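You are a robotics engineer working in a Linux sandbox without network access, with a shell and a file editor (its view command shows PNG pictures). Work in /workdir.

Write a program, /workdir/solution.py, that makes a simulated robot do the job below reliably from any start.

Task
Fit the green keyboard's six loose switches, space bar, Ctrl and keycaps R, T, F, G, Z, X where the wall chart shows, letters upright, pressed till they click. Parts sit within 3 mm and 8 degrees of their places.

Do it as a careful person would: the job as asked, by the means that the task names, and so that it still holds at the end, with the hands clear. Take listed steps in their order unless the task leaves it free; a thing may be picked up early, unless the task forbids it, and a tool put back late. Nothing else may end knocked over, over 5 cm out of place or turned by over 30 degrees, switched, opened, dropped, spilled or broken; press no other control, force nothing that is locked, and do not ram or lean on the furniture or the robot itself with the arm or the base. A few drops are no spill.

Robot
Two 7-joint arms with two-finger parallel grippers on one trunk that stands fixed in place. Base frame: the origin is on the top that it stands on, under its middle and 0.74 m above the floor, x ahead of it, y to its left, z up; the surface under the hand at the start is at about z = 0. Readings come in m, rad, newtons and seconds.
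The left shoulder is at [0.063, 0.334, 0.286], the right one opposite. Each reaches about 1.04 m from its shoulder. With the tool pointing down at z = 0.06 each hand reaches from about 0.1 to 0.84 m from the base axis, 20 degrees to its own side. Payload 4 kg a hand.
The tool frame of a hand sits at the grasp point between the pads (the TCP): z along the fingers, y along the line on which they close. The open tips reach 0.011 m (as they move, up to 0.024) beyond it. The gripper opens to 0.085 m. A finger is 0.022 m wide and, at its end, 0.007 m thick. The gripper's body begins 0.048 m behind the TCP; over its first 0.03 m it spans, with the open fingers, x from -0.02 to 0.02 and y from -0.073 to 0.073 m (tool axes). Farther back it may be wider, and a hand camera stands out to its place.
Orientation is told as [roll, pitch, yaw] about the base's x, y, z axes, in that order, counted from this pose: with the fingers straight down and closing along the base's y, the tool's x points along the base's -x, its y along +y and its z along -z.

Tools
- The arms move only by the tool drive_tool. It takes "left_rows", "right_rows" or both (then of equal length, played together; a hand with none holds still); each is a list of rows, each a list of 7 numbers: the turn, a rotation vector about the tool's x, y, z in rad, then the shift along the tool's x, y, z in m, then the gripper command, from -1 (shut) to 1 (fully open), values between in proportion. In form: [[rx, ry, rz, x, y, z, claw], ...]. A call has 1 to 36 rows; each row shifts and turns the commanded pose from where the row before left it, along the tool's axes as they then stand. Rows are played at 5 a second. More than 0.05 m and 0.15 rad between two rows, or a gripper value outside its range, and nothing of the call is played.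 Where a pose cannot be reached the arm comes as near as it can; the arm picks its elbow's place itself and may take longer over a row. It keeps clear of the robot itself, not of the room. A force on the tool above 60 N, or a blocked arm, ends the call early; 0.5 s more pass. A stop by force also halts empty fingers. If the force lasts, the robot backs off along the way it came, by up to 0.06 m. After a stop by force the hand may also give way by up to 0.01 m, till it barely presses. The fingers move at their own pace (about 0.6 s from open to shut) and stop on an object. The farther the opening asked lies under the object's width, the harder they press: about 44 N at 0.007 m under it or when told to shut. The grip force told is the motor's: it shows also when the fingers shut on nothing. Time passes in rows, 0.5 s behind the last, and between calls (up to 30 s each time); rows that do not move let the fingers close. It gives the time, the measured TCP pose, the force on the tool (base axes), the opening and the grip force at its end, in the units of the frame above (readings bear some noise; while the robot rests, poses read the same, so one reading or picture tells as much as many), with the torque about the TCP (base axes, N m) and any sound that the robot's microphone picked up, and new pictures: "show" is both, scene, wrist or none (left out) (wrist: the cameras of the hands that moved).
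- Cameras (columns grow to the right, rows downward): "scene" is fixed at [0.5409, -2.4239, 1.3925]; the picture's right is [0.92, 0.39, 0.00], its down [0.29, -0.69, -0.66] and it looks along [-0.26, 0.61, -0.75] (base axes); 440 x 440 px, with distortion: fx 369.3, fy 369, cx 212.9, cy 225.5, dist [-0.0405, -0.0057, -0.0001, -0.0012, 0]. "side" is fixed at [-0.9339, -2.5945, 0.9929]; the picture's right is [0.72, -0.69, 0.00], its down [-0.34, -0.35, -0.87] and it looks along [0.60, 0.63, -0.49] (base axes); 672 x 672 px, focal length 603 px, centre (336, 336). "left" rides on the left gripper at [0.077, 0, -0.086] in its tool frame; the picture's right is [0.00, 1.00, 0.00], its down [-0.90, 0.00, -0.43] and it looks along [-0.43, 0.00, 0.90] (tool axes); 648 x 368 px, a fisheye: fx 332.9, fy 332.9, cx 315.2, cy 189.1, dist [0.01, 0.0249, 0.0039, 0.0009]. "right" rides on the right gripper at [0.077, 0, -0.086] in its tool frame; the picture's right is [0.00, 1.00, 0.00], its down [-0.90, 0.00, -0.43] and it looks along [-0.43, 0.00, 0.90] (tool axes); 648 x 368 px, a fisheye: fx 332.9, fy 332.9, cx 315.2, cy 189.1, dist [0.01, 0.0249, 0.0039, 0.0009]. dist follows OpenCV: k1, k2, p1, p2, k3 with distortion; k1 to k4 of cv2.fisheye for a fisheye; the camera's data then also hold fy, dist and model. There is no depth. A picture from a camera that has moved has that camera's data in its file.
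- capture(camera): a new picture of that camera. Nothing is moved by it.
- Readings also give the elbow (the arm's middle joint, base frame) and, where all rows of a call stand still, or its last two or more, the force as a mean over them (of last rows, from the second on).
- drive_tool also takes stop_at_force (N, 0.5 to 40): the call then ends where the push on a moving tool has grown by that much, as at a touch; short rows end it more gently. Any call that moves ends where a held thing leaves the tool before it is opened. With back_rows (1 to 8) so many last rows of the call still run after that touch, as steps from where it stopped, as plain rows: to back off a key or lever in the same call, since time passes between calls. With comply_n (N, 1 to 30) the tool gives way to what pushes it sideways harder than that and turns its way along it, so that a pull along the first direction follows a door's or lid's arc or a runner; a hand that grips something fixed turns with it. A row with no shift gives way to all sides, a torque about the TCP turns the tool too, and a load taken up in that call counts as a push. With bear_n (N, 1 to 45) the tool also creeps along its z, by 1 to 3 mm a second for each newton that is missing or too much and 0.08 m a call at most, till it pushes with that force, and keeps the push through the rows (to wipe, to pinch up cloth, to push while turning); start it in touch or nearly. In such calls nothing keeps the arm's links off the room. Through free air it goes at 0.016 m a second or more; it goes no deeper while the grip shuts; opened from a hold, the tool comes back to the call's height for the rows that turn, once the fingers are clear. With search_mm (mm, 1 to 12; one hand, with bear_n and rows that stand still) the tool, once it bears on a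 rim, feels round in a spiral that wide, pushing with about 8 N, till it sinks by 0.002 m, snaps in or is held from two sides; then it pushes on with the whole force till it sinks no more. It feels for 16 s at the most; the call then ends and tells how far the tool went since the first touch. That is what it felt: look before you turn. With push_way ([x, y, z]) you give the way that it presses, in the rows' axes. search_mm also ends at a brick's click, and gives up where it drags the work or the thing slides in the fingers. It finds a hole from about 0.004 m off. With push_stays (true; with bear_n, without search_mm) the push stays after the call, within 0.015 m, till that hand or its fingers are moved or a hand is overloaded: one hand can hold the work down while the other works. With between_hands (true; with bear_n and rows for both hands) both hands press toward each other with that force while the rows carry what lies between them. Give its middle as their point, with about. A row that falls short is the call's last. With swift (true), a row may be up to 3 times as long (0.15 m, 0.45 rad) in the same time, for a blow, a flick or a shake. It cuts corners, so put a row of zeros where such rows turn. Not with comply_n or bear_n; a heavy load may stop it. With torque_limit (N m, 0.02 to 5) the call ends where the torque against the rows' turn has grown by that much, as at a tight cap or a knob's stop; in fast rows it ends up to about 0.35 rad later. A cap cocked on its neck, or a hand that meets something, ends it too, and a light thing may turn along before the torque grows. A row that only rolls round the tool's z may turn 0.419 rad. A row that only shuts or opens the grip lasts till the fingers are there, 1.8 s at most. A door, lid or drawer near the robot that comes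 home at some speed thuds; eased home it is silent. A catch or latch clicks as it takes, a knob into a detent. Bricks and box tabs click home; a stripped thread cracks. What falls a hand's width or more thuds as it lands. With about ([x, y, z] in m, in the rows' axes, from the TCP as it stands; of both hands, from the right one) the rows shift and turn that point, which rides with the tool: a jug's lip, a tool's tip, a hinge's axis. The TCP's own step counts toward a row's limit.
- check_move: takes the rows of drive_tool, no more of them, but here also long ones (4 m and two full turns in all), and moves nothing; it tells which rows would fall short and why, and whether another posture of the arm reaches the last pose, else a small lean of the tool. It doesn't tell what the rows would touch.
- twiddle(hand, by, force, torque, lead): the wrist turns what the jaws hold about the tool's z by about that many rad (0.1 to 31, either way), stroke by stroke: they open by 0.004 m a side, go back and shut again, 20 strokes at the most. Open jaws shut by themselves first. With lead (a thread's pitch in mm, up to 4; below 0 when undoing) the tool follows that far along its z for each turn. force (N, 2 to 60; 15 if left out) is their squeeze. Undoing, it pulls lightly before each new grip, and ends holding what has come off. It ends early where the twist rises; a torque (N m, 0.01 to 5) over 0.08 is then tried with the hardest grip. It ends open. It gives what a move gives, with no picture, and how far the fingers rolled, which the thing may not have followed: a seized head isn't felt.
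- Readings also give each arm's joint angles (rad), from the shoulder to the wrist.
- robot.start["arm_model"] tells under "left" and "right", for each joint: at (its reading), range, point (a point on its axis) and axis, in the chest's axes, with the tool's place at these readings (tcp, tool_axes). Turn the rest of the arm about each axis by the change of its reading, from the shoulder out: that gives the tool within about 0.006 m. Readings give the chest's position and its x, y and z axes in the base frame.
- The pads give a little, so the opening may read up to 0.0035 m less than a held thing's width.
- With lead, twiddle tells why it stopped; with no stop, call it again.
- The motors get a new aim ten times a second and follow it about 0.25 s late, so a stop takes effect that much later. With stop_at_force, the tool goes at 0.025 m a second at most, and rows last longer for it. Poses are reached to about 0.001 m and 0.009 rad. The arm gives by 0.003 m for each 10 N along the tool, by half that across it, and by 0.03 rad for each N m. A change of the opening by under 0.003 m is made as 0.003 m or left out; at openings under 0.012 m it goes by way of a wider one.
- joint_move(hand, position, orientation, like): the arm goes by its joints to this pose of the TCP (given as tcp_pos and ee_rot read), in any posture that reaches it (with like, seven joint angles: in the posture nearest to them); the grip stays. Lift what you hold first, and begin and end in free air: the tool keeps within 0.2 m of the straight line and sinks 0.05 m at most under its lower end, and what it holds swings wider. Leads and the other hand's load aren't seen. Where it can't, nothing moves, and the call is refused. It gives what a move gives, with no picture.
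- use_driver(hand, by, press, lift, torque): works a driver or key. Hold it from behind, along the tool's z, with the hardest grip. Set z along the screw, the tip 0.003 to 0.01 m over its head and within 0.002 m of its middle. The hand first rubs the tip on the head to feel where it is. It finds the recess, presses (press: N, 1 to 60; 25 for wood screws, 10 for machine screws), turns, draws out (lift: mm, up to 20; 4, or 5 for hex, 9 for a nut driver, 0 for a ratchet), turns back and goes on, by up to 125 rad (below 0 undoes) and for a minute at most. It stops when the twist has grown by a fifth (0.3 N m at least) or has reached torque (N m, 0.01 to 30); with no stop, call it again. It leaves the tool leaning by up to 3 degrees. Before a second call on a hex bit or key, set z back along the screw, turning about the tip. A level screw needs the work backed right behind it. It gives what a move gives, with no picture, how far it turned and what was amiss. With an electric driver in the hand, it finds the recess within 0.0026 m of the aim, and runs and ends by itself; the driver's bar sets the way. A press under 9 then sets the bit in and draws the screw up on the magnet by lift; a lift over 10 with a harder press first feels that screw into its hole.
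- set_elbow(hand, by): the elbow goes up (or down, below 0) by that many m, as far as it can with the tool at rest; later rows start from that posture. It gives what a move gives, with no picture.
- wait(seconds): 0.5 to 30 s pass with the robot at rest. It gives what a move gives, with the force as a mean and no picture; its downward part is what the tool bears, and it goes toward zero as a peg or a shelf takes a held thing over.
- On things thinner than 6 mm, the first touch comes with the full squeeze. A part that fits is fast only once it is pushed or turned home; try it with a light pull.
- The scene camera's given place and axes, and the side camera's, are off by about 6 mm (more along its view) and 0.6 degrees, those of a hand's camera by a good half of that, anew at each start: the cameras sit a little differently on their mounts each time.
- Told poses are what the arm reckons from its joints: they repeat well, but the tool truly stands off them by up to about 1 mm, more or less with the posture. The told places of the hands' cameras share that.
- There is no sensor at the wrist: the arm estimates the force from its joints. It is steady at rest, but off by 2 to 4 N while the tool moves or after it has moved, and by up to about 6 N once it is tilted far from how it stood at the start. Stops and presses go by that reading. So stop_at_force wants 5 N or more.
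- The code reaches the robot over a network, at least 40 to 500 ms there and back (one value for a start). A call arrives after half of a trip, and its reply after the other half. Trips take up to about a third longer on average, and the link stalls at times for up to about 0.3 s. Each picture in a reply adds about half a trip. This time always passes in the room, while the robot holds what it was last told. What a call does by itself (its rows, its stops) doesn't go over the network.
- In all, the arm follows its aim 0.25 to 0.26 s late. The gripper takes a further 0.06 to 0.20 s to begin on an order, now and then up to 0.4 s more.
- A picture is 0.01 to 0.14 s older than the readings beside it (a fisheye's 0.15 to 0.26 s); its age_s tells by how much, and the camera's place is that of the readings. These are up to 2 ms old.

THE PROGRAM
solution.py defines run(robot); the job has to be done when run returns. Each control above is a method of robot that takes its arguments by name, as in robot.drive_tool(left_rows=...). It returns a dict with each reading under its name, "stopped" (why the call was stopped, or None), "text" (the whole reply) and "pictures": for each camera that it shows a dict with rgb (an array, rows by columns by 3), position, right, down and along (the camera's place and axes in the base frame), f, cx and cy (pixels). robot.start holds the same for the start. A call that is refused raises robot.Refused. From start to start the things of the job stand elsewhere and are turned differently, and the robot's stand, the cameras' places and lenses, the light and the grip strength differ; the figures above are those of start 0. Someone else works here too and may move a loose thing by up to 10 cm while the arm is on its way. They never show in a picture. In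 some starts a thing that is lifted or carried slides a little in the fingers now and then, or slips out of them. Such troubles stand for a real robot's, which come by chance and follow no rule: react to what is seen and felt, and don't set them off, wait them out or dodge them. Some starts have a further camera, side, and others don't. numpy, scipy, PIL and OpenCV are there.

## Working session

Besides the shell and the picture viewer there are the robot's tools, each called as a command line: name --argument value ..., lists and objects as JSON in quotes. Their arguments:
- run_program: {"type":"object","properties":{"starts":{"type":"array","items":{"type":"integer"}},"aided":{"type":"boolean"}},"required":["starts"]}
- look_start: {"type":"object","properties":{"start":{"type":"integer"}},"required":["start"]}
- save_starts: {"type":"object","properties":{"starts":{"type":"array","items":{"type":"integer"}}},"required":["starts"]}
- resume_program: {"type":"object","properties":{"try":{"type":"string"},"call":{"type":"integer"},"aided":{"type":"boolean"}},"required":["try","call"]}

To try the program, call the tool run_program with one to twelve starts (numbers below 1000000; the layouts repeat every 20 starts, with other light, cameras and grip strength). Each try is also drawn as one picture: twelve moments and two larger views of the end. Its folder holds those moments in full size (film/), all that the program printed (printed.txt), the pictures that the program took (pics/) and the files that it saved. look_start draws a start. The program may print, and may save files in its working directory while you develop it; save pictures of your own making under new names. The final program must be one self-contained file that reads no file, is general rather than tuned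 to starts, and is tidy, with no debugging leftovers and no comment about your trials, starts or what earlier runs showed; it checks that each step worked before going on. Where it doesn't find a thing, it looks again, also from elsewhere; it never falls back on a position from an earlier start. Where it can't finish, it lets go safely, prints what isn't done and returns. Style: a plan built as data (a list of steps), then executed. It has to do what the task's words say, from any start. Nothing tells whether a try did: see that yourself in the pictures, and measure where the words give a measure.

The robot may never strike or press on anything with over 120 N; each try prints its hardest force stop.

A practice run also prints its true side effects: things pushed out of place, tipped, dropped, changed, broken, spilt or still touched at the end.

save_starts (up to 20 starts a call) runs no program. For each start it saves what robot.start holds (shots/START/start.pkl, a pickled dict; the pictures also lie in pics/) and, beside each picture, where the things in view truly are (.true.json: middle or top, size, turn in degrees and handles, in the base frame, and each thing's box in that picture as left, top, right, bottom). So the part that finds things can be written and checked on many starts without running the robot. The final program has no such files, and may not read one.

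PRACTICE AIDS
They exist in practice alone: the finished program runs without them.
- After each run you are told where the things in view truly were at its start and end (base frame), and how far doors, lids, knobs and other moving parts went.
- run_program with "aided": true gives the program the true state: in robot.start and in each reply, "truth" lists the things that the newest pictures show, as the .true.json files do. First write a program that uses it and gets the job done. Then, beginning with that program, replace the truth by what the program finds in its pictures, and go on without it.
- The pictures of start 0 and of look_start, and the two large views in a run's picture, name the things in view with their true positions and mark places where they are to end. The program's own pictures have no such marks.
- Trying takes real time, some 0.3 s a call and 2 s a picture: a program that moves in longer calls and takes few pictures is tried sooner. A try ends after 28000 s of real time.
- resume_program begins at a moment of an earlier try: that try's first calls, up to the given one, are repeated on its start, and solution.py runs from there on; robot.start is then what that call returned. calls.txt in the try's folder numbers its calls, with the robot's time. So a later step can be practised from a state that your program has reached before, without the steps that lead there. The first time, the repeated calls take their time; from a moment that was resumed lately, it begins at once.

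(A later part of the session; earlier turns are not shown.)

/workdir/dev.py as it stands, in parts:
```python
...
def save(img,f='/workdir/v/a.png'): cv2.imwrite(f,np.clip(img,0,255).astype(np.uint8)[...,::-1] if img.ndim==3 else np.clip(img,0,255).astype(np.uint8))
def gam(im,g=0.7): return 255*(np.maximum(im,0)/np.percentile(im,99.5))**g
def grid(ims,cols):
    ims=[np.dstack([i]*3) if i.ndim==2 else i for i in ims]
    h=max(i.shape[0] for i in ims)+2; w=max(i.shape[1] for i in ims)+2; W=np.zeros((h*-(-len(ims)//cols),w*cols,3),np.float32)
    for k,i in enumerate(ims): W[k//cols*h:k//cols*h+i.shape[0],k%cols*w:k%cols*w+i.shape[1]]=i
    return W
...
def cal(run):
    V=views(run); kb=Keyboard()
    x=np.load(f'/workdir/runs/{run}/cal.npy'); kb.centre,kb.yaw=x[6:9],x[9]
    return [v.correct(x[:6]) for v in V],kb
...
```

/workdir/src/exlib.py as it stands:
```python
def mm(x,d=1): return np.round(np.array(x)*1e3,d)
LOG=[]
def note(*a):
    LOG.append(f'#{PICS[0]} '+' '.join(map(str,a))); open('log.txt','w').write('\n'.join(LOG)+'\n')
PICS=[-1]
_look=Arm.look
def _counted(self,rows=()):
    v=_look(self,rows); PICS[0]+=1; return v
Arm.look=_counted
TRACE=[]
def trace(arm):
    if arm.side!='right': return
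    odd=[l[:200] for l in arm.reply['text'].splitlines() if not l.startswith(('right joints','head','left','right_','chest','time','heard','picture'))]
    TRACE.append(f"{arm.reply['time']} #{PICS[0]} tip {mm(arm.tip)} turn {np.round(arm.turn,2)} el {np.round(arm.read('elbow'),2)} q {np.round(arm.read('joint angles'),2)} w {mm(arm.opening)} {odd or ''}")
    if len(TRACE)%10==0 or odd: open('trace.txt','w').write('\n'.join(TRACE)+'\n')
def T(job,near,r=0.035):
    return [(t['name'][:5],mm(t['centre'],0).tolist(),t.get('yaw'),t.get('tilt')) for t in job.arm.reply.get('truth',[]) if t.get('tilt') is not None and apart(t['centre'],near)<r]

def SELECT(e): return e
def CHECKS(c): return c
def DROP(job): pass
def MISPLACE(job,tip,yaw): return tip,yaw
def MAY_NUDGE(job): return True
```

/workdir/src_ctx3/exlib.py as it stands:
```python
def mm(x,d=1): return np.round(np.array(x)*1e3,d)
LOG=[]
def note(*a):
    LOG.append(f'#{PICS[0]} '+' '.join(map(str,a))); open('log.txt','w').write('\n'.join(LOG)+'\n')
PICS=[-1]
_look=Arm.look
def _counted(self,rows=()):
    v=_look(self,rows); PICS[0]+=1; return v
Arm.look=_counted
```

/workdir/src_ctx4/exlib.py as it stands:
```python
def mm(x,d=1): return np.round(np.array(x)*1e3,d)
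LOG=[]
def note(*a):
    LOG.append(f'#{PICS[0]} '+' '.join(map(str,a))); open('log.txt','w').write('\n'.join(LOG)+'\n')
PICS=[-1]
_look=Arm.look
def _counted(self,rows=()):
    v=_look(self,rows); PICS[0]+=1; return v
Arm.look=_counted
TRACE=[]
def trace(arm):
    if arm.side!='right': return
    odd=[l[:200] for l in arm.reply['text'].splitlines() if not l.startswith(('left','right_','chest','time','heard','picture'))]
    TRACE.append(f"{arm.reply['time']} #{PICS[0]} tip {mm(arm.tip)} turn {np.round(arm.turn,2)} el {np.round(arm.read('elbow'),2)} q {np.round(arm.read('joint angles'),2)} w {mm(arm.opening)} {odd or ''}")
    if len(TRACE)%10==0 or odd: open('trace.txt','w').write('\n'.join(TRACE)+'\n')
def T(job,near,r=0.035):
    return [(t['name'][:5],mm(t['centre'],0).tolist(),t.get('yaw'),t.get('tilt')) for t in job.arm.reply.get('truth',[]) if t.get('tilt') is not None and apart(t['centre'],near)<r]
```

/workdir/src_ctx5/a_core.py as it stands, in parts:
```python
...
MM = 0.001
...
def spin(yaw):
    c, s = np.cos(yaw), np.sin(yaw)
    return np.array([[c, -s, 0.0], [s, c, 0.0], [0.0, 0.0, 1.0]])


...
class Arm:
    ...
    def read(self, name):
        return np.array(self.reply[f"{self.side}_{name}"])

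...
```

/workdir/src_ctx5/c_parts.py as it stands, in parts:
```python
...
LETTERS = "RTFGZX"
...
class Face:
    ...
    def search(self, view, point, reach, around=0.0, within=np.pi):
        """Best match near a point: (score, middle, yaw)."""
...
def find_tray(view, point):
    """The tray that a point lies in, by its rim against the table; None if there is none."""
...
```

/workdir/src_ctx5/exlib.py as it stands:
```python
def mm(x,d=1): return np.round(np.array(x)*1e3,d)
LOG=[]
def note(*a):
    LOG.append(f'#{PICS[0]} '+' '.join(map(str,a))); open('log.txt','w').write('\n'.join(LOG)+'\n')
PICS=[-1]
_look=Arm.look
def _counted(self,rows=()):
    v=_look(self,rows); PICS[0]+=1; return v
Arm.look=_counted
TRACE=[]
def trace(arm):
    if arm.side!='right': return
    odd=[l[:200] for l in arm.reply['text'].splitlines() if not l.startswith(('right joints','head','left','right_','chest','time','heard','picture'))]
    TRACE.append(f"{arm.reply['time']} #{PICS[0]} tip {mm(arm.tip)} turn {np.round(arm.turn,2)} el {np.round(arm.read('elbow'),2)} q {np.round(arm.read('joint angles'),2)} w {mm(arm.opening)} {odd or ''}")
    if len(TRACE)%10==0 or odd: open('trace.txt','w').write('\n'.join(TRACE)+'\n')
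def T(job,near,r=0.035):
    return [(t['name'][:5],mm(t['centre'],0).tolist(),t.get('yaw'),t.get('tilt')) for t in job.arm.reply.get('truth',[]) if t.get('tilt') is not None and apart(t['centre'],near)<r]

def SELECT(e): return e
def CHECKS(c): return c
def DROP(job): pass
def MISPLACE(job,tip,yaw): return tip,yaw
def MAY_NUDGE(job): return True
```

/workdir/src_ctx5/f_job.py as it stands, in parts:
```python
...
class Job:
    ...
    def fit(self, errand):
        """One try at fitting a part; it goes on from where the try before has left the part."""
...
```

View /workdir/v/a.png

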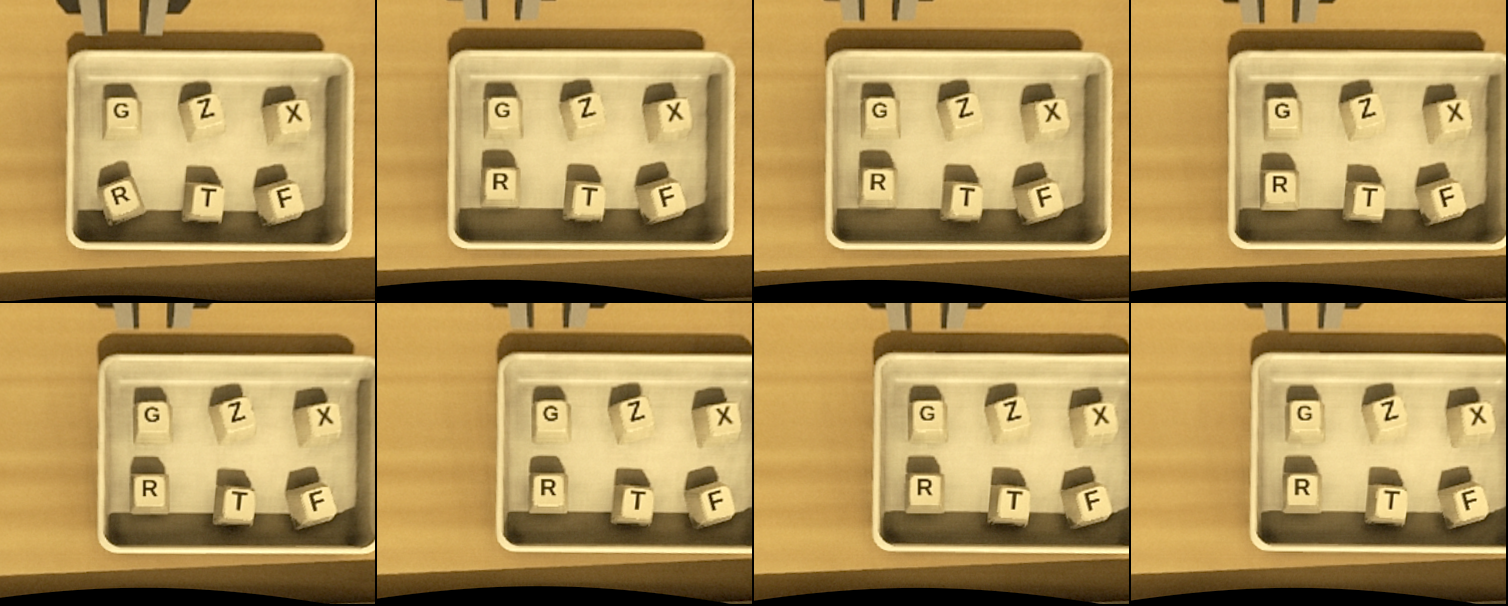

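```bash
cd /workdir && cat > t2.py <<'E'
from dev import *
import re
for s in range(100,112):
    run=f'025_start{s}'; V,kb=cal(run)
    log=open(f'runs/{run}/log.txt').read().splitlines()
    tr=open(f'runs/{run}/trace.txt').read().splitlines()
    seen=None
    for i,l in enumerate(log):
        if ' seen ' in l and 'seen-shift' not in l: seen=int(l.split()[0][1:])
        if ' pick ' in l and i+2<len(log) and 'in2' in log[i+2]:
            n=int(l.split()[0][1:]); kind=l.split()[2]
            if kind not in LETTERS: continue
            rows=[t for t in tr if f' #{n} ' in t]
            P=[]
            for t in rows:
                m=re.search(r'tip \[(.*?)\] turn \[(.*?)\].* w ([\d.]+)',t); P.append([*map(float,m[1].split()),*map(float,m[2].split()),float(m[3])])
            P=np.array(P); k=P[:,2].argmin(); tip=P[k,:3]*MM; yaw=P[k,3]; w=P[k,6]
            tray=find_tray(V[seen],tip)
            own=(tip-tray.top)@spin(tray.yaw)/MM; rel=yaw-tray.yaw
            ax=0 if abs(np.sin(rel))>0.7 else 1
            half=(36.2,54)
            print(s,kind,'yaw',round(np.degrees(rel)),'pad-wall',round(half[ax]-abs(own[ax])-w/2,1),'side-wall',round(half[1-ax]-abs(own[1-ax]),1),'z',P[k,2],'w',w,'|',l.split('turn')[1],'|',log[i+1].split('in')[1],'|',log[i+2].split('in2')[1], 'BLOCKED' if 'TROUBLE' in log[i+3] else '')
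E
python t2.py
```

```text
100 R yaw -90 pad-wall 18.2 side-wall 22.5 z 10.8 w 17.1 |  [-90.   0.   0.] clear [-0.2  1.3] |  [ 0.5  0.3 -0.2] 0.0 |  [ 1.4  0.7 -1.6] 4.6 17.1 BLOCKED
100 R yaw 0 pad-wall 15.7 side-wall 21.5 z 8.7 w 16.8 |  [0. 0. 4.] clear [1.3 1.5] |  [ 0.2  0.  -0.1] -0.4 |  [-0.1  0.5  0.4] -1.3 16.8 
100 F yaw 0 pad-wall 17.0 side-wall 20.8 z 8.0 w 16.8 |  [-0.  0. -4.] clear [1.3 2.6] |  [-0.   0.3  0.6] -1.6 |  [-0.  -0.1  1. ] -2.5 16.8 
100 G yaw 2 pad-wall 9.9 side-wall 20.6 z 10.5 w 19.9 |  [-0.  0.  4.] clear [1.3 1.3] |  [ 0.1 -0.5  0.3] -1.1 |  [-0.4  0.7 -1.5] 3.6 17.5 BLOCKED
100 G yaw -90 pad-wall 14.7 side-wall 24.4 z 8.7 w 17.1 |  [-90.   0.   4.] clear [1.3 1.3] |  [-0.4 -0.1  0.5] -1.0 |  [-0.7  0.2  0.5] -1.5 17.1 
100 X yaw -90 pad-wall 16.0 side-wall 18.2 z 8.4 w 16.8 |  [-90.   0.   4.] clear [1.3 2.1] |  [ 0.4 -0.3  0.6] -1.2 |  [-0.1  0.3  0.6] -1.8 16.8 
101 R yaw -90 pad-wall 15.6 side-wall 23.8 z 7.4 w 17.2 |  [-90.   0.   0.] clear [0.1 1.4] |  [ 0.6 -0.1 -0.4] 4.6 |  [ 0.1 -0.6  1.5] -0.1 17.2 
101 F yaw 0 pad-wall 16.5 side-wall 21.7 z 7.8 w 16.8 |  [ 0.  0. -4.] clear [1.3 2.6] |  [-0.3 -0.1  0.4] 0.9 |  [-0.3 -0.5  1.1] -0.5 16.8 
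101 G yaw 0 pad-wall 17.9 side-wall 19.5 z 8.9 w 16.8 |  [-0.  0.  4.] clear [1.3 0.9] |  [-0.2 -0.4  0.7] -0.9 |  [-0.  -0.4  0.2] -0.4 16.8 
101 X yaw -90 pad-wall 16.3 side-wall 18.5 z 8.5 w 16.8 |  [-90.   0.   4.] clear [1.3 2. ] |  [-0.  -0.9  0. ] 0.6 |  [0.1 0.1 0.3] -0.4 16.8 
102 R yaw -90 pad-wall 15.6 side-wall 24.1 z 9.2 w 16.8 |  [-90.   0.   0.] clear [-0.1  1.2] |  [-0.  -0.2 -0.2] 2.3 |  [-0.1 -0.  -0. ] 0.5 16.8 
102 F yaw 0 pad-wall 17.3 side-wall 20.8 z 8.1 w 16.8 |  [-0.  0. -4.] clear [1.3 2.7] |  [0.3 0.  0.1] 0.6 |  [-0.4  0.1  1. ] -0.9 16.8 
102 G yaw 0 pad-wall 17.0 side-wall 21.0 z 8.4 w 16.8 |  [-0.  0.  4.] clear [1.3 0.9] |  [ 0.4 -0.1  0.8] -0.5 |  [ 0.6 -0.1  0.8] 0.1 16.8 
102 X yaw -90 pad-wall 16.9 side-wall 18.8 z 8.7 w 16.8 |  [-90.   0.   4.] clear [1.3 2.1] |  [0.1 0.1 0.1] 0.2 |  [ 0.1 -0.4  0.4] 1.5 16.8 
103 R yaw -90 pad-wall 16.5 side-wall 24.3 z 8.1 w 16.8 |  [-90.   0.   0.] clear [0.5 1.8] |  [ 0.7  0.5 -0.5] 2.9 |  [0.2 0.3 0.8] 1.0 16.8 
103 F yaw 0 pad-wall 17.4 side-wall 20.5 z 8.3 w 16.8 |  [ 0.  0. -4.] clear [1.3 2.6] |  [-0.4  0.4  0.3] -1.0 |  [ 0.2 -0.1  0.8] -2.1 16.8 
103 G yaw 0 pad-wall 16.9 side-wall 20.6 z 8.5 w 16.8 |  [0. 0. 4.] clear [1.3 1.1] |  [ 0.3 -0.2  0.5] 0.4 |  [-0.2 -0.2  0.8] -1.6 16.8 
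103 X yaw -90 pad-wall 17.0 side-wall 18.8 z 8.1 w 16.8 |  [-90.   0.   4.] clear [1.3 2.1] |  [ 0.5 -0.8  0.2] 0.2 |  [ 0.4 -0.7  0.8] -0.5 16.8 
104 R yaw -90 pad-wall 17.6 side-wall 23.8 z 8.7 w 16.7 |  [-90.   0.   0.] clear [-0.4  1.1] |  [ 0.4  0.2 -0.4] 4.3 |  [ 0.1 -0.1  0.4] 1.2 16.7 
104 F yaw 0 pad-wall 17.7 side-wall 20.7 z 8.5 w 16.7 |  [-0.  0. -4.] clear [1.3 2.7] |  [-0.  -0.1  0.8] 1.9 |  [-0.2  0.3  0.5] 1.1 16.7 
104 G yaw 0 pad-wall 17.1 side-wall 20.3 z 8.3 w 16.7 |  [0. 0. 4.] clear [1.3 1.1] |  [0.1 0.  0.3] 2.3 |  [ 0.3 -0.3  0.5] 1.0 16.7 
104 X yaw -90 pad-wall 16.6 side-wall 18.5 z 8.9 w 16.7 |  [-90.   0.   4.] clear [1.3 2.3] |  [-0.2  0.5  0.5] 2.5 |  [ 0.2 -0.3  0.1] 2.5 16.7 
105 R yaw -90 pad-wall 16.4 side-wall 23.4 z 8.9 w 16.8 |  [-90.   0.   0.] clear [0.2 1.5] |  [-0.1  0.2 -0.3] 3.7 |  [0.3 0.2 0.1] 0.3 16.8 
105 F yaw 0 pad-wall 16.6 side-wall 20.6 z 9.0 w 16.8 |  [-0.  0. -4.] clear [1.3 2.7] |  [ 0.9 -0.5  0.1] -1.0 |  [ 0.  -0.5  0.1] 0.4 16.8 
105 G yaw 0 pad-wall 17.5 side-wall 19.5 z 8.5 w 16.8 |  [0. 0. 4.] clear [1.3 1. ] |  [-0.4  0.1  0.2] 0.4 |  [-0.4 -0.3  0.3] -0.7 16.8 Traceback (most recent call last):
  File "/workdir/t2.py", line 19, in <module>
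    own=(tip-tray.top)@spin(tray.yaw)/MM; rel=yaw-tray.yaw
             ^^^^^^^^
AttributeError: 'NoneType' object has no attribute 'top'
```

```bash
cd /workdir && grep -B5 -A8 "TROUBLE" runs/025_start101/log.txt runs/025_start104/log.txt -h | cut -c1-220; grep -h -B6 -A3 "TROUBLE" runs/025_start10[589]/log.txt runs/025_start111/log.txt | cut -c1-200 | grep -v "press\|on key\|kb "; grep -c "kb lost\|nudge\|not sunk\|detour\|elbow" runs/025_start*/log.txt
```

```text
#53   on key ('Space', 0.78, [0.0, 0.1], 0.1)
#53   press heard: snap [(16.5, 6.7), (16.3, 14.6), (16.3, 16.8), (16.2, 21.1), (15.3, 23.8)]
#53 == Ctrl Ctrl 0 492.7
#54  seen Ctrl ('Ctrl', 0.91)
#57  felt -3.1
#57 TROUBLE the Ctrl is not felt where it was seen [ 273.3 -164.6    6.5] 
#57 == Ctrl Ctrl 1 512.0
#58  seen Ctrl None
#65 loose X F R T Z G Ctrl
#66  seen Ctrl ('Ctrl', 0.91)
#70  pick Ctrl seen-shift [ 0.   0.1 -0.2] turn [-180.    0.    0.] clear [4.3]
#70   in [-0.2 -0.3  0.7] 1.4
#70   shut [-0.2 -0.3  0.7] 20.8 17.9
#71   kb 0.2 [ 0.5 -0.3]
--
#16   on key ('red', 0.89, [-0.5, -0.1], -0.5)
#16   press heard: clickheard: snap [(6.4, 6.6), (6.0, 12.6), (5.3, 16.4)]
#16 == red - 0 124.0
#17  seen red ('red', 0.89)
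#20  felt -2.0
#20 TROUBLE the red is not felt where it was seen [383.4 -20.   12.8] 
#20 == red - 1 142.4
#21  seen red ('red', 0.89)
#22  pick red seen-shift [ 0.2  0.5 -0.2] turn [-0.  0.  0.] clear [3.]
#22   in [-0.  -0.1  0.1] 0.7
#22   shut [-0.1 -0.1  0. ] 12.9 19.9
#23   kb 0.37 [-0.  -0.3]
#23   hold [ 0.1  0.1 -2.9] [-0.3  0.1 -2.9] 1.0 -0.008
#23   sunk 2 dz -0.1 slack [-0.5 -0.9]|0.0 0.0>-0.2 -0.6 0.2|0.0 0.0>-0.1 -0.2 -2.6
#84 == G G 0 954.4
#85  seen G ('G', 0.91)
#88  pick G seen-shift [ 0.5  0.1 -0.2] turn [-90.   0.   0.] clear [6.1]
#88   in [ 1.3  0.4 -2.1] 4.7
#88 TROUBLE something is in the fingers' way [366.2 179.2  11.3] 
#88 == G G 1 992.2
#89  astray [365.3 177.9  13.6] ('G', 0.9, [365.6, 178.4, 13.6]) []
#90  seen G ('G', 0.9)
--
#65 == R R 0 651.6
#66  seen R ('R', 0.93)
#69  pick R seen-shift [-0.  -0.  -1.2] turn [-90.   0.   0.] clear [0.3 1.6]
#69   in [ 0.6  0.9 -0.3] 5.4
#69   in2 [ 1.3  1.2 -2.1] 5.6 17.1
#69 TROUBLE something is in the fingers' way [345.4 250.2  10.3] 
#69 == R R 1 693.2
#70  astray [344.1 253.9  13.6] ('R', 0.93, [343.4, 254.9, 13.6]) []
#71  seen R ('R', 0.94)
--
#61 == R R 0 587.1
#62  seen R ('R', 0.93)
#65  pick R seen-shift [-0.3 -0.3 -0. ] turn [-90.   0.   0.] clear [0.  1.3]
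#65   in [-0.7  0.4 -0.2] 6.2
#65   in2 [ 0.8  0.9 -1.8] 7.8 17.6
#65 TROUBLE something is in the fingers' way [391.8 175.5  11.2] 
#65 == R R 1 628.8
#66  astray [390.6 179.6  13.6] ('R', 0.93, [390.1, 179.6, 13.6]) []
#67  seen R ('R', 0.93)
--
#64 == R R 0 614.3
#65  seen R ('R', 0.93)
#68  pick R seen-shift [-0.2 -0.2 -0.2] turn [-90.   0.   0.] clear [-0.3  1. ]
#68   in [-0.2 -0.3 -0.4] 4.2
#68   in2 [-0.1  0.6 -2. ] 4.0 17.3
#68 TROUBLE something is in the fingers' way [345.3 255.   11.2] 
#68 == R R 1 655.5
#69  astray [345.2 260.2  13.6] ('R', 0.92, [345.0, 262.2, 13.6]) []
#70  seen R ('R', 0.94)
runs/025_start100/log.txt:2
runs/025_start101/log.txt:3
runs/025_start102/log.txt:0
runs/025_start103/log.txt:0
runs/025_start104/log.txt:0
runs/025_start105/log.txt:0
runs/025_start106/log.txt:3
runs/025_start107/log.txt:3
runs/025_start108/log.txt:3
runs/025_start109/log.txt:0
runs/025_start110/log.txt:0
runs/025_start111/log.txt:1
```

```bash
cd /workdir && grep -H "kb lost\|nudge\|not sunk\|detour\|elbow" runs/025_start*/log.txt | cut -c14-200; python - <<'E'
import re,glob,numpy as np
taps=[];fit={}
for f in sorted(glob.glob('/workdir/runs/025_start*/log.txt')):
    for l in open(f):
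        m=re.search(r' sunk (\d+)',l)
        if m: taps.append(int(m[1]))
        m=re.search(r"on key \('(\w+)', ([\d.]+), \[(.*?)\], (.*?)\)",l)
        if m: fit.setdefault(m[1],[]).append([float(m[2]),*eval(m[3]),float(m[4])])
print(np.bincount(taps))
for k,v in fit.items():
    v=np.array(v); print(k,len(v),'minscore',v[:,0].min(),'mean',v[:,1:].mean(0).round(2),'max',np.abs(v[:,1:]).max(0))
E
grep -h "press" runs/025_start*/log.txt | python -c "
import sys,re,numpy as np
n=[len(re.findall(r'\(',l)) for l in sys.stdin]; print(np.bincount(n))"
```

```text
t100/log.txt:#23   not sunk dz 0.2 slack [-0.4 -0.7]|0.0 0.0>-0.1 0.3 -0.0|0.0 -0.2>0.1 -0.1 0.0|-0.4 -0.2>-0.2 -0.2 -0.0|0.4 0.2>0.4 0.7 -0.0|0.4 0.2>0.4 0.4 -0.0|0.6 -0.1>1.0 0.4 -0.1|0
t100/log.txt:#104   kb lost 0.24 [  1.9 -18.7   0. ]
t101/log.txt:#98   nudge [ 0.5 -0.  -0.2] [ 0.1 -2.9 -0.6]
t101/log.txt:#99   nudge [ 0.3  0.  -0.1] [-0.9 -1.5  0.8]
t101/log.txt:#100   nudge [-0.4 -0.   0. ] [-0.7 -1.4  1.2]
t106/log.txt:#45   not sunk dz -0.0 slack [ 0.2 -0.8]|0.0 0.0>0.1 -0.1 0.0|-0.1 0.2>0.1 0.5 0.1|-0.3 0.0>-0.4 -0.4 0.2|-0.3 0.1>-0.3 -0.2 0.2|-0.3 0.3>-0.3 0.4 0.0|0.3 0.0>0.6 -0.1 0.0|0.
t106/log.txt:#50   detour [ 250. -200.  160.] [ 239.4 -327.8   50. ] [0. 0. 0.] [-4.78  0.56  0.  ]
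t106/log.txt:#50   detour [ 342.2 -316.3   50. ] [ 387.4 -341.1   50. ] [-4.78  0.56  0.  ] [-0.6  0.   0. ]
t107/log.txt:#111   nudge [ 0.4 -0.6  0.1] [-1.1 -0.4  2.5]
t107/log.txt:#112   nudge [ 0.8 -0.5 -0. ] [-0.8 -0.3  1.7]
t107/log.txt:#113   nudge [ 0.  -0.3 -0. ] [ 0.5 -1.5  2.4]
t108/log.txt:#92   nudge [ 0.1 -0.2 -0.5] [-0.3  0.6  0.7]
t108/log.txt:#93   nudge [ 0.1  0.1 -0.4] [-1.1 -1.3  0.3]
t108/log.txt:#94   nudge [-0.8  0.7  0.4] [ 0.2  0.5 -0.8]
t111/log.txt:#102   kb lost 0.19 [-0.7 18.7  0. ]
[ 0 29 20  8  4  2  1  2  0  1  2  0  1  0  1  1]
red 96 minscore 0.82 mean [-0.57 -0.06 -0.07] max [0.9 0.4 3.6]
brown 48 minscore 0.86 mean [-0.55 -0.04 -0.13] max [0.8 0.5 1.9]
Space 24 minscore 0.64 mean [-0.55  0.07 -0.08] max [1.  0.5 1. ]
Ctrl 24 minscore 0.82 mean [-0.2  -0.17 -0.2 ] max [0.5 0.6 1.1]
R 24 minscore 0.92 mean [-0.24 -0.15  0.62] max [0.5 0.5 2.6]
T 24 minscore 0.94 mean [-0.19  0.12 -0.31] max [0.5 0.5 1.1]
F 24 minscore 0.94 mean [-0.2   0.3   0.95] max [0.5 0.5 2.4]
G 33 minscore 0.87 mean [-0.28 -0.25 -0.35] max [0.5 0.7 8. ]
Z 24 minscore 0.92 mean [-0.16 -0.09 -1.09] max [0.4 0.5 2.8]
X 24 minscore 0.93 mean [-0.08  0.   -0.33] max [0.4 0.5 1. ]
[ 0  0 13 68 69 15  3]
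```

```bash
cd /workdir && for s in 101 107 108; do echo "-- $s"; awk '/== G G 0/,/== Z Z 0/' runs/025_start$s/log.txt | cut -c1-200; done; echo; grep -B3 -A6 "kb lost" runs/025_start100/log.txt runs/025_start111/log.txt -h| cut -c1-160; grep -A4 "not sunk" runs/025_start10[06]/log.txt -h; grep " #57 " runs/025_start101/trace.txt | cut -c1-120; grep " #20 " runs/025_start104/trace.txt | cut -c1-120
```

```text
-- 101
#92 == G G 0 821.0
#93  seen G ('G', 0.92)
#96  pick G seen-shift [-0.  -0.3 -0.3] turn [-0.  0.  4.] clear [1.3 0.9]
#96   in [-0.2 -0.4  0.7] -0.9
#96   in2 [-0.  -0.4  0.2] -0.4 16.8
#96   shut [-0.  -0.4  0. ] 16.0 17.7
#97   kb 0.31 [0.1 0.2]
#97   hold [ 0.   0.4 -4.2] [ 0.3 -0.3 -4.2] 0.9 -0.022
#97   set [-0.3 -0.6 -0.2] 0.1
#98   kb 0.28 [-0.4 -0.1]
#98   on key ('G', 0.91, [-0.5, 0.1], -4.3)
#98   nudge [ 0.5 -0.  -0.2] [ 0.1 -2.9 -0.6]
#99   kb 0.3 [0.5 0. ]
#99   on key ('G', 0.91, [-0.4, -0.3], 8.0)
#99   nudge [ 0.3  0.  -0.1] [-0.9 -1.5  0.8]
#100   kb 0.29 [-0.3  0. ]
#100   on key ('G', 0.91, [-0.4, -0.1], -6.7)
#100   nudge [-0.4 -0.   0. ] [-0.7 -1.4  1.2]
#101   kb 0.3 [0.1 0.1]
#101   on key ('G', 0.91, [0.0, 0.0], -1.9)
#101   press heard: snap [(16.5, 4.6), (16.3, 10.7), (16.1, 14.2), (15.1, 17.2)]
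#101 == Z Z 0 940.8
-- 107
#105 == G G 0 996.0
#106  seen G ('G', 0.89)
#109  pick G seen-shift [0.1 0.2 0. ] turn [0. 0. 4.] clear [1.3 1.4]
#109   in [-0.1 -0.7  0.1] 1.8
#109   in2 [-0.7 -0.6  0.2] 0.0 16.8
#109   shut [-0.7 -0.8 -0.7] 16.1 16.6
#110   kb 0.33 [0.8 0.1]
#110   hold [ 0.6  0.7 -3.5] [ 1.2 -0.1 -3.5] 0.86 -0.032
#110   set [-0.1  0.2 -0.1] 0.7
#111   kb 0.3 [-0.4  0.2]
#111   on key ('G', 0.87, [-0.5, -0.3], -4.5)
#111   nudge [ 0.4 -0.6  0.1] [-1.1 -0.4  2.5]
#112   kb 0.31 [-0.3 -0. ]
#112   on key ('G', 0.88, [-0.1, -0.7], 7.6)
#112   nudge [ 0.8 -0.5 -0. ] [-0.8 -0.3  1.7]
#113   kb 0.31 [ 0. -0.]
#113   on key ('G', 0.89, [0.0, -0.4], -7.3)
#113   nudge [ 0.  -0.3 -0. ] [ 0.5 -1.5  2.4]
#114   kb 0.32 [0.4 0.1]
#114   on key ('G', 0.89, [-0.3, -0.5], 1.4)
#114   press heard: snap [(16.7, 8.8), (16.6, 12.8), (16.4, 16.1), (15.5, 19.1)]
#114 == Z Z 0 1100.7
-- 108
#86 == G G 0 865.0
#87  seen G ('G', 0.91)
#90  pick G seen-shift [ 0.2 -0.3 -1.2] turn [-0.  0.  4.] clear [1.3 0.8]
#90   in [ 0.1 -0.2  0.1] -0.4
#90   in2 [ 0.4 -0.1  1.1] 0.0 16.7
#90   shut [0.4 0.1 0.8] 16.0 18.8
#91   kb 0.29 [ 0.4 -0.4]
#91   hold [-0.4 -0.  -5. ] [ 0.4 -0.  -5. ] 0.86 -0.108
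#91   set [-0.2 -0.1 -0.7] -0.4
#92   kb 0.26 [-0.2  0.4]
#92   on key ('G', 0.9, [0.1, -0.2], -5.0)
#92   nudge [ 0.1 -0.2 -0.5] [-0.3  0.6  0.7]
#93   kb 0.27 [-0.1 -0. ]
#93   on key ('G', 0.9, [-0.2, 0.0], 5.1)
#93   nudge [ 0.1  0.1 -0.4] [-1.1 -1.3  0.3]
#94   kb 0.27 [0.5 0.4]
#94   on key ('G', 0.9, [-0.3, -0.1], -5.5)
#94   nudge [-0.8  0.7  0.4] [ 0.2  0.5 -0.8]
#95   kb 0.26 [-0.4 -0.2]
#95   on key ('G', 0.9, [-0.5, -0.4], 4.2)
#95   press heard: snap [(16.4, 6.1), (16.2, 9.6), (16.1, 12.6), (15.3, 15.5)]
#95 == Z Z 0 980.5

#103   in [-0.4 -0.1  0.5] -1.0
#103   in2 [-0.7  0.2  0.5] -1.5 17.1
#103   shut [-0.7  0.2  0.5] 16.1 17.7
#104   kb lost 0.24 [  1.9 -18.7   0. ]
#106 kb 0.30226785 [272.5  90.9  13.8] 0.03999999999999938
#107   kb 0.23 [-0.2 -0.2]
#107   hold [ 0.7 -0.2 -4.7] [ 1.5 -0.1 -4.7] 0.78 -0.082
#107   set [-0.1 -0.5 -0.3] -1.4
#108   kb 0.32 [0.4 0.3]
#108   on key ('G', 0.9, [-0.3, -0.3], -3.2)
--
#101   in [ 0.1 -0.5  0.1] 1.2
#101   in2 [ 0.  -0.6 -0. ] 0.8 16.8
#101   shut [ 0.  -0.5 -0.1] 16.0 17.8
#102   kb lost 0.19 [-0.7 18.7  0. ]
#104 kb 0.31210464 [229.5 139.7  13.9] 0.03999999999999938
#105   kb 0.21 [-0.4 -0.4]
#105   hold [-0.   0.6 -4.1] [-0.3 -0.1 -4.1] 0.69 -0.035
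#106   hold [-0.   0.6 -4.1] [ 1.5 -4.1 -4.1] 0.3 0.24
#107   hold [-0.   0.6 -4.1] [-0.2  0.1 -4.1] 0.58 -0.101
#107   set [ 0.1 -0.2  0.6] -1.4
#23   not sunk dz 0.2 slack [-0.4 -0.7]|0.0 0.0>-0.1 0.3 -0.0|0.0 -0.2>0.1 -0.1 0.0|-0.4 -0.2>-0.2 -0.2 -0.0|0.4 0.2>0.4 0.7 -0.0|0.4 0.2>0.4 0.4 -0.0|0.6 -0.1>1.0 0.4 -0.1|0.6 -0.1>0.9 0.3 -0.1|0.6 -0.1>1.1 -0.1 -0.1|0.6 -0.1>1.1 -0.1 -0.1|0.6 -0.1>0.9 0.3 -0.1|0.6 -0.1>0.9 0.2 -0.1|0.4 -0.2>0.0 0.3 -0.1|0.4 -0.2>0.7 0.1 -0.1|0.3 -0.4>0.8 -0.8 -0.1|0.3 -0.4>0.6 -0.3 -0.2|0.1 -0.6>0.6 -0.0 -0.1
#24   kb 0.4 [0.2 0.1]
#24   hold [ 5.3 -0.  -3.3] [ 5.5 -0.3 -3.3] 0.58 -0.024
#25   hold [ 5.3 -0.  -3.3] [ 4.6  0.5 -3.3] 0.47 -0.003
#26   hold [ 5.3 -0.  -3.3] [ 3.9 -0.4 -3.3] 0.72 -0.029
--
#45   not sunk dz -0.0 slack [ 0.2 -0.8]|0.0 0.0>0.1 -0.1 0.0|-0.1 0.2>0.1 0.5 0.1|-0.3 0.0>-0.4 -0.4 0.2|-0.3 0.1>-0.3 -0.2 0.2|-0.3 0.3>-0.3 0.4 0.0|0.3 0.0>0.6 -0.1 0.0|0.1 -0.6>0.6 -0.5 0.0|0.1 -0.6>0.5 -1.0 0.1|0.1 -0.6>0.4 -1.1 0.1|0.1 -0.6>0.3 -0.9 0.1|0.2 0.1>-0.2 -0.1 0.1|0.2 0.2>0.2 0.0 0.1|0.1 -0.6>0.1 -0.9 -0.1|0.1 -0.5>0.1 -0.8 -0.1|0.6 0.4>1.0 0.7 0.0|0.6 0.4>0.5 0.2 0.0
#46   kb 0.35 [-1.   0.7]
#46   hold [ 0.3  0.2 -2.4] [ 0.2  0.2 -2.4] 1.0 -0.017
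#46   sunk 1 dz 0.3 slack [-0.7 -0.3]|0.0 0.0>-0.4 -0.4 -1.6
#47   kb 0.26 [-0.1  0. ]
508.8 #57 tip [ 273.4 -164.4   11.7] turn [-1.66  0.    0.  ] el [ 0.24 -0.22  0.65] q [ 0.58  0.51 -0.09  2.43  0.2   0
510.3 #57 tip [ 273.3 -164.6    6.5] turn [-1.66  0.    0.  ] el [ 0.24 -0.22  0.65] q [ 0.6   0.53 -0.08  2.43  0.2   0
512.0 #57 tip [ 273.2 -164.6   50. ] turn [-1.66  0.    0.  ] el [ 0.2  -0.26  0.68] q [ 0.52  0.39 -0.16  2.39  0.16  0
515.6 #57 tip [ 328.8 -165.5   49.4] turn [0. 0. 0.] el [ 0.27 -0.32  0.65] q [ 0.08  0.53 -0.63  2.24  0.62  0.54  1.95
137.2 #20 tip [383.3 -20.   17.2] turn [-0.13  0.    0.  ] el [ 0.34 -0.23  0.58] q [ 0.37  0.8  -0.6   1.83  0.66  0.73
139.2 #20 tip [383.4 -20.   12.8] turn [-0.13  0.    0.  ] el [ 0.34 -0.23  0.58] q [ 0.38  0.8  -0.6   1.83  0.67  0.72
141.0 #20 tip [383.3 -19.5  13.3] turn [-0.13  0.    0.  ] el [ 0.34 -0.22  0.58] q [ 0.38  0.8  -0.6   1.83  0.67  0.72
142.4 #20 tip [383.7 -19.9  49.7] turn [-0.13  0.    0.  ] el [ 0.33 -0.24  0.6 ] q [ 0.34  0.74 -0.65  1.81  0.61  0.8 
143.8 #20 tip [438.6 -20.6  49.5] turn [0. 0. 0.] el [ 0.36 -0.26  0.58] q [ 0.27  0.82 -0.69  1.66  0.64  0.9   1.93] w
```

```bash
cd /workdir && cat src/b_keyboard.py
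```

```text
# ---------------------------------------------------------------- picture tools

def brightness(rgb):
    return np.log(rgb[..., 0] + 0.5 * rgb[..., 1] + 12)


def redness(rgb):
    return np.log(rgb[..., 0] + 10) - np.log(rgb[..., 1] + 10)


def contrast(values, seen, size, limit):
    """Values less their surroundings within `size` pixels; zero where unseen."""
    seen = seen.astype(np.float32)
    level = cv2.GaussianBlur(values * seen, (0, 0), size) / (cv2.GaussianBlur(seen, (0, 0), size) + 1e-6)
    return np.clip(values - level, -limit, limit) * seen


def mosaic(views, points, slant=1.3):
    """Colours at the points, each from the nearest view that sees it steeply enough."""
    rgb = np.zeros(points.shape, np.float32)
    best = np.full(points.shape[:-1], slant)
    for view in views:
        rays = points - view.place
        steep = np.hypot(rays[..., 0], rays[..., 1]) / -rays[..., 2]
        better = (steep < best) & view.shows(points)
        rgb[better], best[better] = view.sample(points)[better], steep[better]
    return rgb, best < slant


def find_edges(view, points, normals, reach, feature):
    """Along each normal: the offset at which the feature rises most, and how steeply."""
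    step, pad = 0.1 * MM, 8
    offsets = np.arange(-round(reach / step) - pad, round(reach / step) + pad + 1) * step
    line = points[:, None] + offsets[None, :, None] * normals[:, None]
    sideways = np.cross(normals, UP)[:, None] * 0.5 * MM
    profile = sum(feature(view.sample(line + k * sideways)) for k in (-1, 0, 1)) / 3
    rise = ndimage.gaussian_filter1d(profile, 3, axis=1, order=1)[:, pad - 1:1 - pad]
    peak, each = rise[:, 1:-1].argmax(1) + 1, np.arange(len(points))
    before, top, after = (rise[each, peak + k] for k in (-1, 0, 1))
    fraction = np.clip(0.5 * (before - after) / np.minimum(before - 2 * top + after, -1e-9), -1, 1)
    is_peak = (top >= before) & (top >= after) & (top > 0)
    return offsets[pad - 1:][peak] + step * fraction, np.where(is_peak, top, 0)


def outline(half_length, half_width, per_side):
    """Points along the sides of a rectangle, and the outward normals there."""
    points, normals = [], []
    for normal in np.array([[1.0, 0, 0], [-1, 0, 0], [0, 1, 0], [0, -1, 0]]):
        out, span = (half_length, half_width) if normal[0] else (half_width, half_length)
        for s in np.linspace(-1, 1, per_side) * (span - 2.5 * MM):
            points.append(normal * out + s * np.cross(normal, UP))
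            normals.append(normal)
    return np.array(points), np.array(normals)


def rigid_step(arms, normals, offsets, scale):
    """Small shift, turn and growth that move points by the offsets along their normals."""
    design = np.column_stack([normals[:, :2], np.cross(arms, normals)[:, 2], np.ones(len(arms))])
    prior = np.diag([0.01, 0.01, 1e-4, 0.5])
    fit = least_squares(lambda x: np.concatenate([design @ x - offsets, prior @ x]), np.zeros(4),
                        loss="cauchy", f_scale=scale, x_scale=[MM, MM, 0.02, MM])
    return fit.x, fit.fun[:len(arms)]


# ---------------------------------------------------------------- the keyboard

PITCH = 19.05 * MM
LAYOUT = ("Esc 1 2 3 4 5 6 7 8 9 0 - = Back:2 Home",
          "Tab:1.5 Q W E R T Y U I O P [ ] \\:1.5 PgUp",
          "Caps:1.75 A S D F G H J K L ; ' Enter:2.25 PgDn",
          "Shift:2.25 Z X C V B N M , . / RShift:1.75 Up End",
          "Ctrl:1.25 Sys:1.25 Alt:1.25 Space:6.25 RAlt Fn RCtrl Left Down Right")


def key_places():
    """Each key's middle in the keyboard's frame: x away from the typist, y to the left."""
    places = {}
    for row, text in enumerate(LAYOUT):
        left = 8.0
        for name, _, width in (word.partition(":") for word in text.split()):
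            width = float(width or 1)
            places[name] = np.array([2 - row, left - width / 2, 0]) * PITCH
            left -= width
    return places


KEYS = key_places()
SOCKET_HALF = 6.64 * MM
HOUSING_HALF = 6.45 * MM
RIM_INNER = np.array([2, 7.5]) * PITCH + 10.3 * MM
RIM_OUTER = RIM_INNER + 5.9 * MM
# Heights: of the plate over the table, and of the rest over the plate.
PLATE, RIM, HOUSING, STEM, CAP_TOP = 13.9 * MM, 5.9 * MM, 5.6 * MM, 9.2 * MM, 19.0 * MM


class Keyboard:
    """Where the keyboard is and what is fitted to it."""

    def __init__(self):
        self.centre, self.yaw = np.array([0.0, 0.0, PLATE]), 0.0
        self.sockets = {name for name, place in KEYS.items() if place[1] < -1.7 * PITCH}
        self.caps = set("QWEASD")

    def to_base(self, points):
        return points @ spin(self.yaw).T + self.centre

    def to_own(self, points):
        return (points - self.centre) @ spin(self.yaw)

    def key(self, name, height=0.0):
        return self.to_base(KEYS[name] + height * UP)

    def covers(self, point, margin=0.0):
        return bool(np.all(np.abs(self.to_own(point)[:2]) < RIM_OUTER + margin))

    def bare_stems(self):
        return sorted(set(KEYS) - self.sockets - self.caps)

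    def patterns(self, step):
        """Expected look at three heights: (height, feature, its limit, pattern)."""
        grid = patch(np.zeros(3), 0, RIM_OUTER[1] + 5 * MM, RIM_OUTER[0] + 5 * MM, step)[..., :2]

        def squares(names, half):
            return sum(np.all(np.abs(grid - KEYS[n][:2]) < half, -1) for n in names) * np.float32(1)

        rim = np.all(np.abs(grid) < RIM_OUTER, -1) & np.any(np.abs(grid) > RIM_INNER, -1)
        layers = ((0.0, brightness, 0.5, -squares(self.sockets, SOCKET_HALF)),
                  (RIM, brightness, 0.5, 0.7 * squares(set(KEYS) - self.sockets, HOUSING_HALF) - rim),
                  (STEM - MM, redness, 0.3, 3 * squares(self.bare_stems(), 2.2 * MM)))
        whole = np.ones(grid.shape[:2])
        return [(height, feature, limit, contrast(pattern.astype(np.float32), whole, 6 * MM / step, 9))
                for height, feature, limit, pattern in layers]

    def match(self, views, middle, reach, yaws, step=1.25 * MM):
        """Best fit of the pattern around a point: (contrast, centre, yaw)."""
        layers = self.patterns(step)
        size = reach + float(np.hypot(*RIM_OUTER)) + 10 * MM
        images = []
        for height, feature, limit, _ in layers:
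            rgb, seen = mosaic(views, patch(at_height(middle, self.centre[2] + height), 0, size, size, step))
            images.append(contrast(feature(rgb), seen, 6 * MM / step, limit))
        rows, columns = layers[0][3].shape
        spare, half = round(reach / step), len(seen) // 2
        best = (-np.inf,)
        for yaw in yaws:
            warp = cv2.getRotationMatrix2D((half, half), -np.degrees(yaw), 1)
            warp[:, 2] += np.array([columns // 2, rows // 2]) + spare - half
            turned = [cv2.warpAffine(image, warp, (columns + 2 * spare, rows + 2 * spare))
                      for image in images + [seen.astype(np.float32)]]
            score = sum(cv2.matchTemplate(image, layer[3], cv2.TM_CCORR)
                        for image, layer in zip(turned, layers))
            _, top, _, (column, row) = cv2.minMaxLoc(score)
            if top > best[0]:
                shown = turned[-1][row:row + rows, column:column + columns]
                energy = sum((layer[3] ** 2 * shown).sum() for layer in layers)
                shift = spin(yaw) @ [(spare - row) * step, (spare - column) * step, 0]
                best = (top, top / (energy + 300), at_height(middle, self.centre[2]) + shift, yaw)
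        return best[1:]

    def socket_edges(self, view, reach):
        """Rims of the empty sockets in a view: own points, own normals, offsets found."""
        ring, outward = outline(SOCKET_HALF, SOCKET_HALF, 3)
        points = np.concatenate([KEYS[name] + ring for name in sorted(self.sockets)])
        normals = np.tile(outward, (len(self.sockets), 1))
        placed = self.to_base(points)
        offsets, rise = find_edges(view, placed, normals @ spin(self.yaw).T, reach,
                                   lambda rgb: np.sqrt(rgb[..., 0] + 5))
        rays = placed - view.place
        good = view.shows(placed) & (rise > 0.04) & (np.hypot(*rays[:, :2].T) < -1.2 * rays[:, 2])
        return points[good], normals[good], offsets[good]

    def stem_offsets(self, view, reach):
        """Red stems in a view, in the same form as socket_edges."""
        points, normals, offsets = [], [], []
        for name in self.bare_stems():
            middle = self.key(name, STEM - 1.5 * MM)
            grid = patch(middle, self.yaw, reach + 3 * MM, reach + 3 * MM, 0.3 * MM)
            if apart(middle, view.place) > view.place[2] - middle[2] or not view.shows(grid).all():
                continue
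            red = redness(view.sample(grid))
            red = cv2.GaussianBlur(red - np.median(red), (0, 0), 1.5)
            if red.max() > 0.3:
                weight = np.maximum(red - 0.4 * red.max(), 0)
                found = (grid * weight[..., None]).sum((0, 1)) / weight.sum()
                points += [KEYS[name]] * 2
                normals += [[1.0, 0, 0], [0, 1.0, 0]]
                offsets += list(self.to_own(found)[:2] - KEYS[name][:2])
        return np.reshape(points, (-1, 3)), np.reshape(normals, (-1, 3)), np.array(offsets)

    def refine(self, view, marks, reaches=(4 * MM, 2 * MM, 1.2 * MM)):
        """Fit the pose to socket_edges or stem_offsets, if enough of them agree; tells whether they do."""
        before, agree = (self.centre, self.yaw), False
        for reach in reaches:
            points, normals, offsets = marks(view, reach)
            agree = len(points) >= 12
            if not agree:
                break
            (dx, dy, turn, _), misfit = rigid_step(points, normals, offsets, reach / 6)
            self.centre, self.yaw = self.to_base(np.array([dx, dy, 0])), self.yaw + turn
            agree = np.mean(np.abs(misfit) < 0.6 * MM) > 0.6
        if not agree:
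            self.centre, self.yaw = before
        return agree


def calibrate(views, keyboard):
    """Find how the camera sits on its mount from views of the sockets, whose height is known.

    Also sets the keyboard's pose.
    """
    def measure(view, reach):
        points, normals, offsets = keyboard.socket_edges(view, reach)
        found = keyboard.to_base(points + offsets[:, None] * normals)
        pixels = view.project(found)
        along = view.project(found + np.cross(normals, UP) @ spin(keyboard.yaw).T * 1e-4) - pixels
        return points, pixels, along[:, ::-1] * [1, -1] / np.linalg.norm(along, axis=1)[:, None]

    def misfit(x):
        keyboard.centre, keyboard.yaw = at_height(x[6:8], keyboard.centre[2]), x[8]
        return np.concatenate([((view.correct(x[:6]).project(keyboard.to_base(points)) - pixels) * across).sum(1)
                               for view, (points, pixels, across) in zip(views, marks)])

    x = np.array([*np.zeros(6), *keyboard.centre[:2], keyboard.yaw])
    marks = []
    for view in views:
        _, keyboard.centre, keyboard.yaw = keyboard.match([view], x[6:8], 20 * MM, x[8] + np.arange(-2, 3) * 0.02)
        keyboard.refine(view, keyboard.socket_edges)
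        marks.append(measure(view, 1.5 * MM))
    for _ in range(3):
        x = least_squares(misfit, x, loss="cauchy", f_scale=0.5, x_scale=MM).x
        left = misfit(x)
        marks = [measure(view, 1.0 * MM) for view in views]
    if len(left) < 60 * len(views) or np.median(np.abs(left)) > 0.5:
        raise Trouble("the camera's views of the sockets do not agree")
    return x[:6]
```

```bash
cd /workdir && grep " #\(19\|20\) " runs/025_start104/trace.txt | sed 's/el .*\] w/w/' | cut -c1-150; python - <<'E'
import re,glob,numpy as np
for f in sorted(glob.glob('/workdir/runs/025_start*/log.txt')):
    L=[l for l in open(f) if 'on key' in l][-6:]
    print(f[-11:-8],[ (l.split("'")[1], float(l.rsplit(',',1)[1].strip(' )\n'))) for l in L], [round(np.degrees(float(l.split()[-1])),1) for l in open(f) if ' cal ' in l])
E
cat > t1.py <<'E'
from dev import *
V,kb=cal('025_start101')
save(grid([gam(V[n].rgb) for n in (54,57,58,66)],2))
for n in (54,57,58,66): print(mm(V[n].tip))
E
python t1.py
```

```text
135.9 #19 tip [383.2 -20.   44.8] turn [-0.13  0.    0.  ] w 9.9 
137.2 #20 tip [383.3 -20.   17.2] turn [-0.13  0.    0.  ] w 9.9 
139.2 #20 tip [383.4 -20.   12.8] turn [-0.13  0.    0.  ] w 13.3 
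141.0 #20 tip [383.3 -19.5  13.3] turn [-0.13  0.    0.  ] w 17.3 
142.4 #20 tip [383.7 -19.9  49.7] turn [-0.13  0.    0.  ] w 17.3 
143.8 #20 tip [438.6 -20.6  49.5] turn [0. 0. 0.] w 8.5 
100 [('R', 0.4), ('T', -0.5), ('F', 0.2), ('G', -1.4), ('Z', -2.7), ('X', -0.1)] [np.float64(2.9)]
101 [('R', 0.7), ('T', -0.3), ('F', 0.8), ('G', 2.2), ('Z', 0.6), ('X', -0.2)] [np.float64(3.0)]
102 [('R', -1.1), ('T', -0.6), ('F', 1.2), ('G', -0.5), ('Z', 0.7), ('X', -0.6)] [np.float64(2.9)]
103 [('R', 2.6), ('T', 0.3), ('F', 0.8), ('G', -0.4), ('Z', -0.6), ('X', -0.2)] [np.float64(3.1)]
104 [('R', 2.0), ('T', 0.3), ('F', 2.2), ('G', -4.2), ('Z', 0.1), ('X', 0.8)] [np.float64(3.0)]
105 [('R', 1.6), ('T', -1.0), ('F', 0.1), ('G', -1.2), ('Z', -1.0), ('X', -0.5)] [np.float64(2.9)]
106 [('R', 0.1), ('T', -0.4), ('F', 1.4), ('G', -4.2), ('Z', -2.5), ('X', -0.7)] [np.float64(2.8)]
107 [('R', 1.3), ('T', 0.6), ('F', 0.4), ('G', 5.7), ('Z', -0.8), ('X', -0.2)] [np.float64(3.1)]
108 [('R', -0.9), ('T', -1.1), ('F', 2.1), ('G', 4.2), ('Z', -1.2), ('X', -0.8)] [np.float64(2.7)]
109 [('R', 1.2), ('T', -0.5), ('F', 0.6), ('G', 2.8), ('Z', -1.0), ('X', -0.2)] [np.float64(3.0)]
110 [('R', 0.9), ('T', -0.1), ('F', 1.6), ('G', -6.4), ('Z', -1.2), ('X', -0.0)] [np.float64(2.8)]
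111 [('R', 0.3), ('T', -0.8), ('F', 0.2), ('G', -3.2), ('Z', -2.8), ('X', -0.4)] [np.float64(2.8)]
[ 328.4 -165.4   50.3]
[ 273.6 -165.3   39.5]
[ 328.8 -165.4   49.4]
[ 349.8 -219.7   49.8]
```

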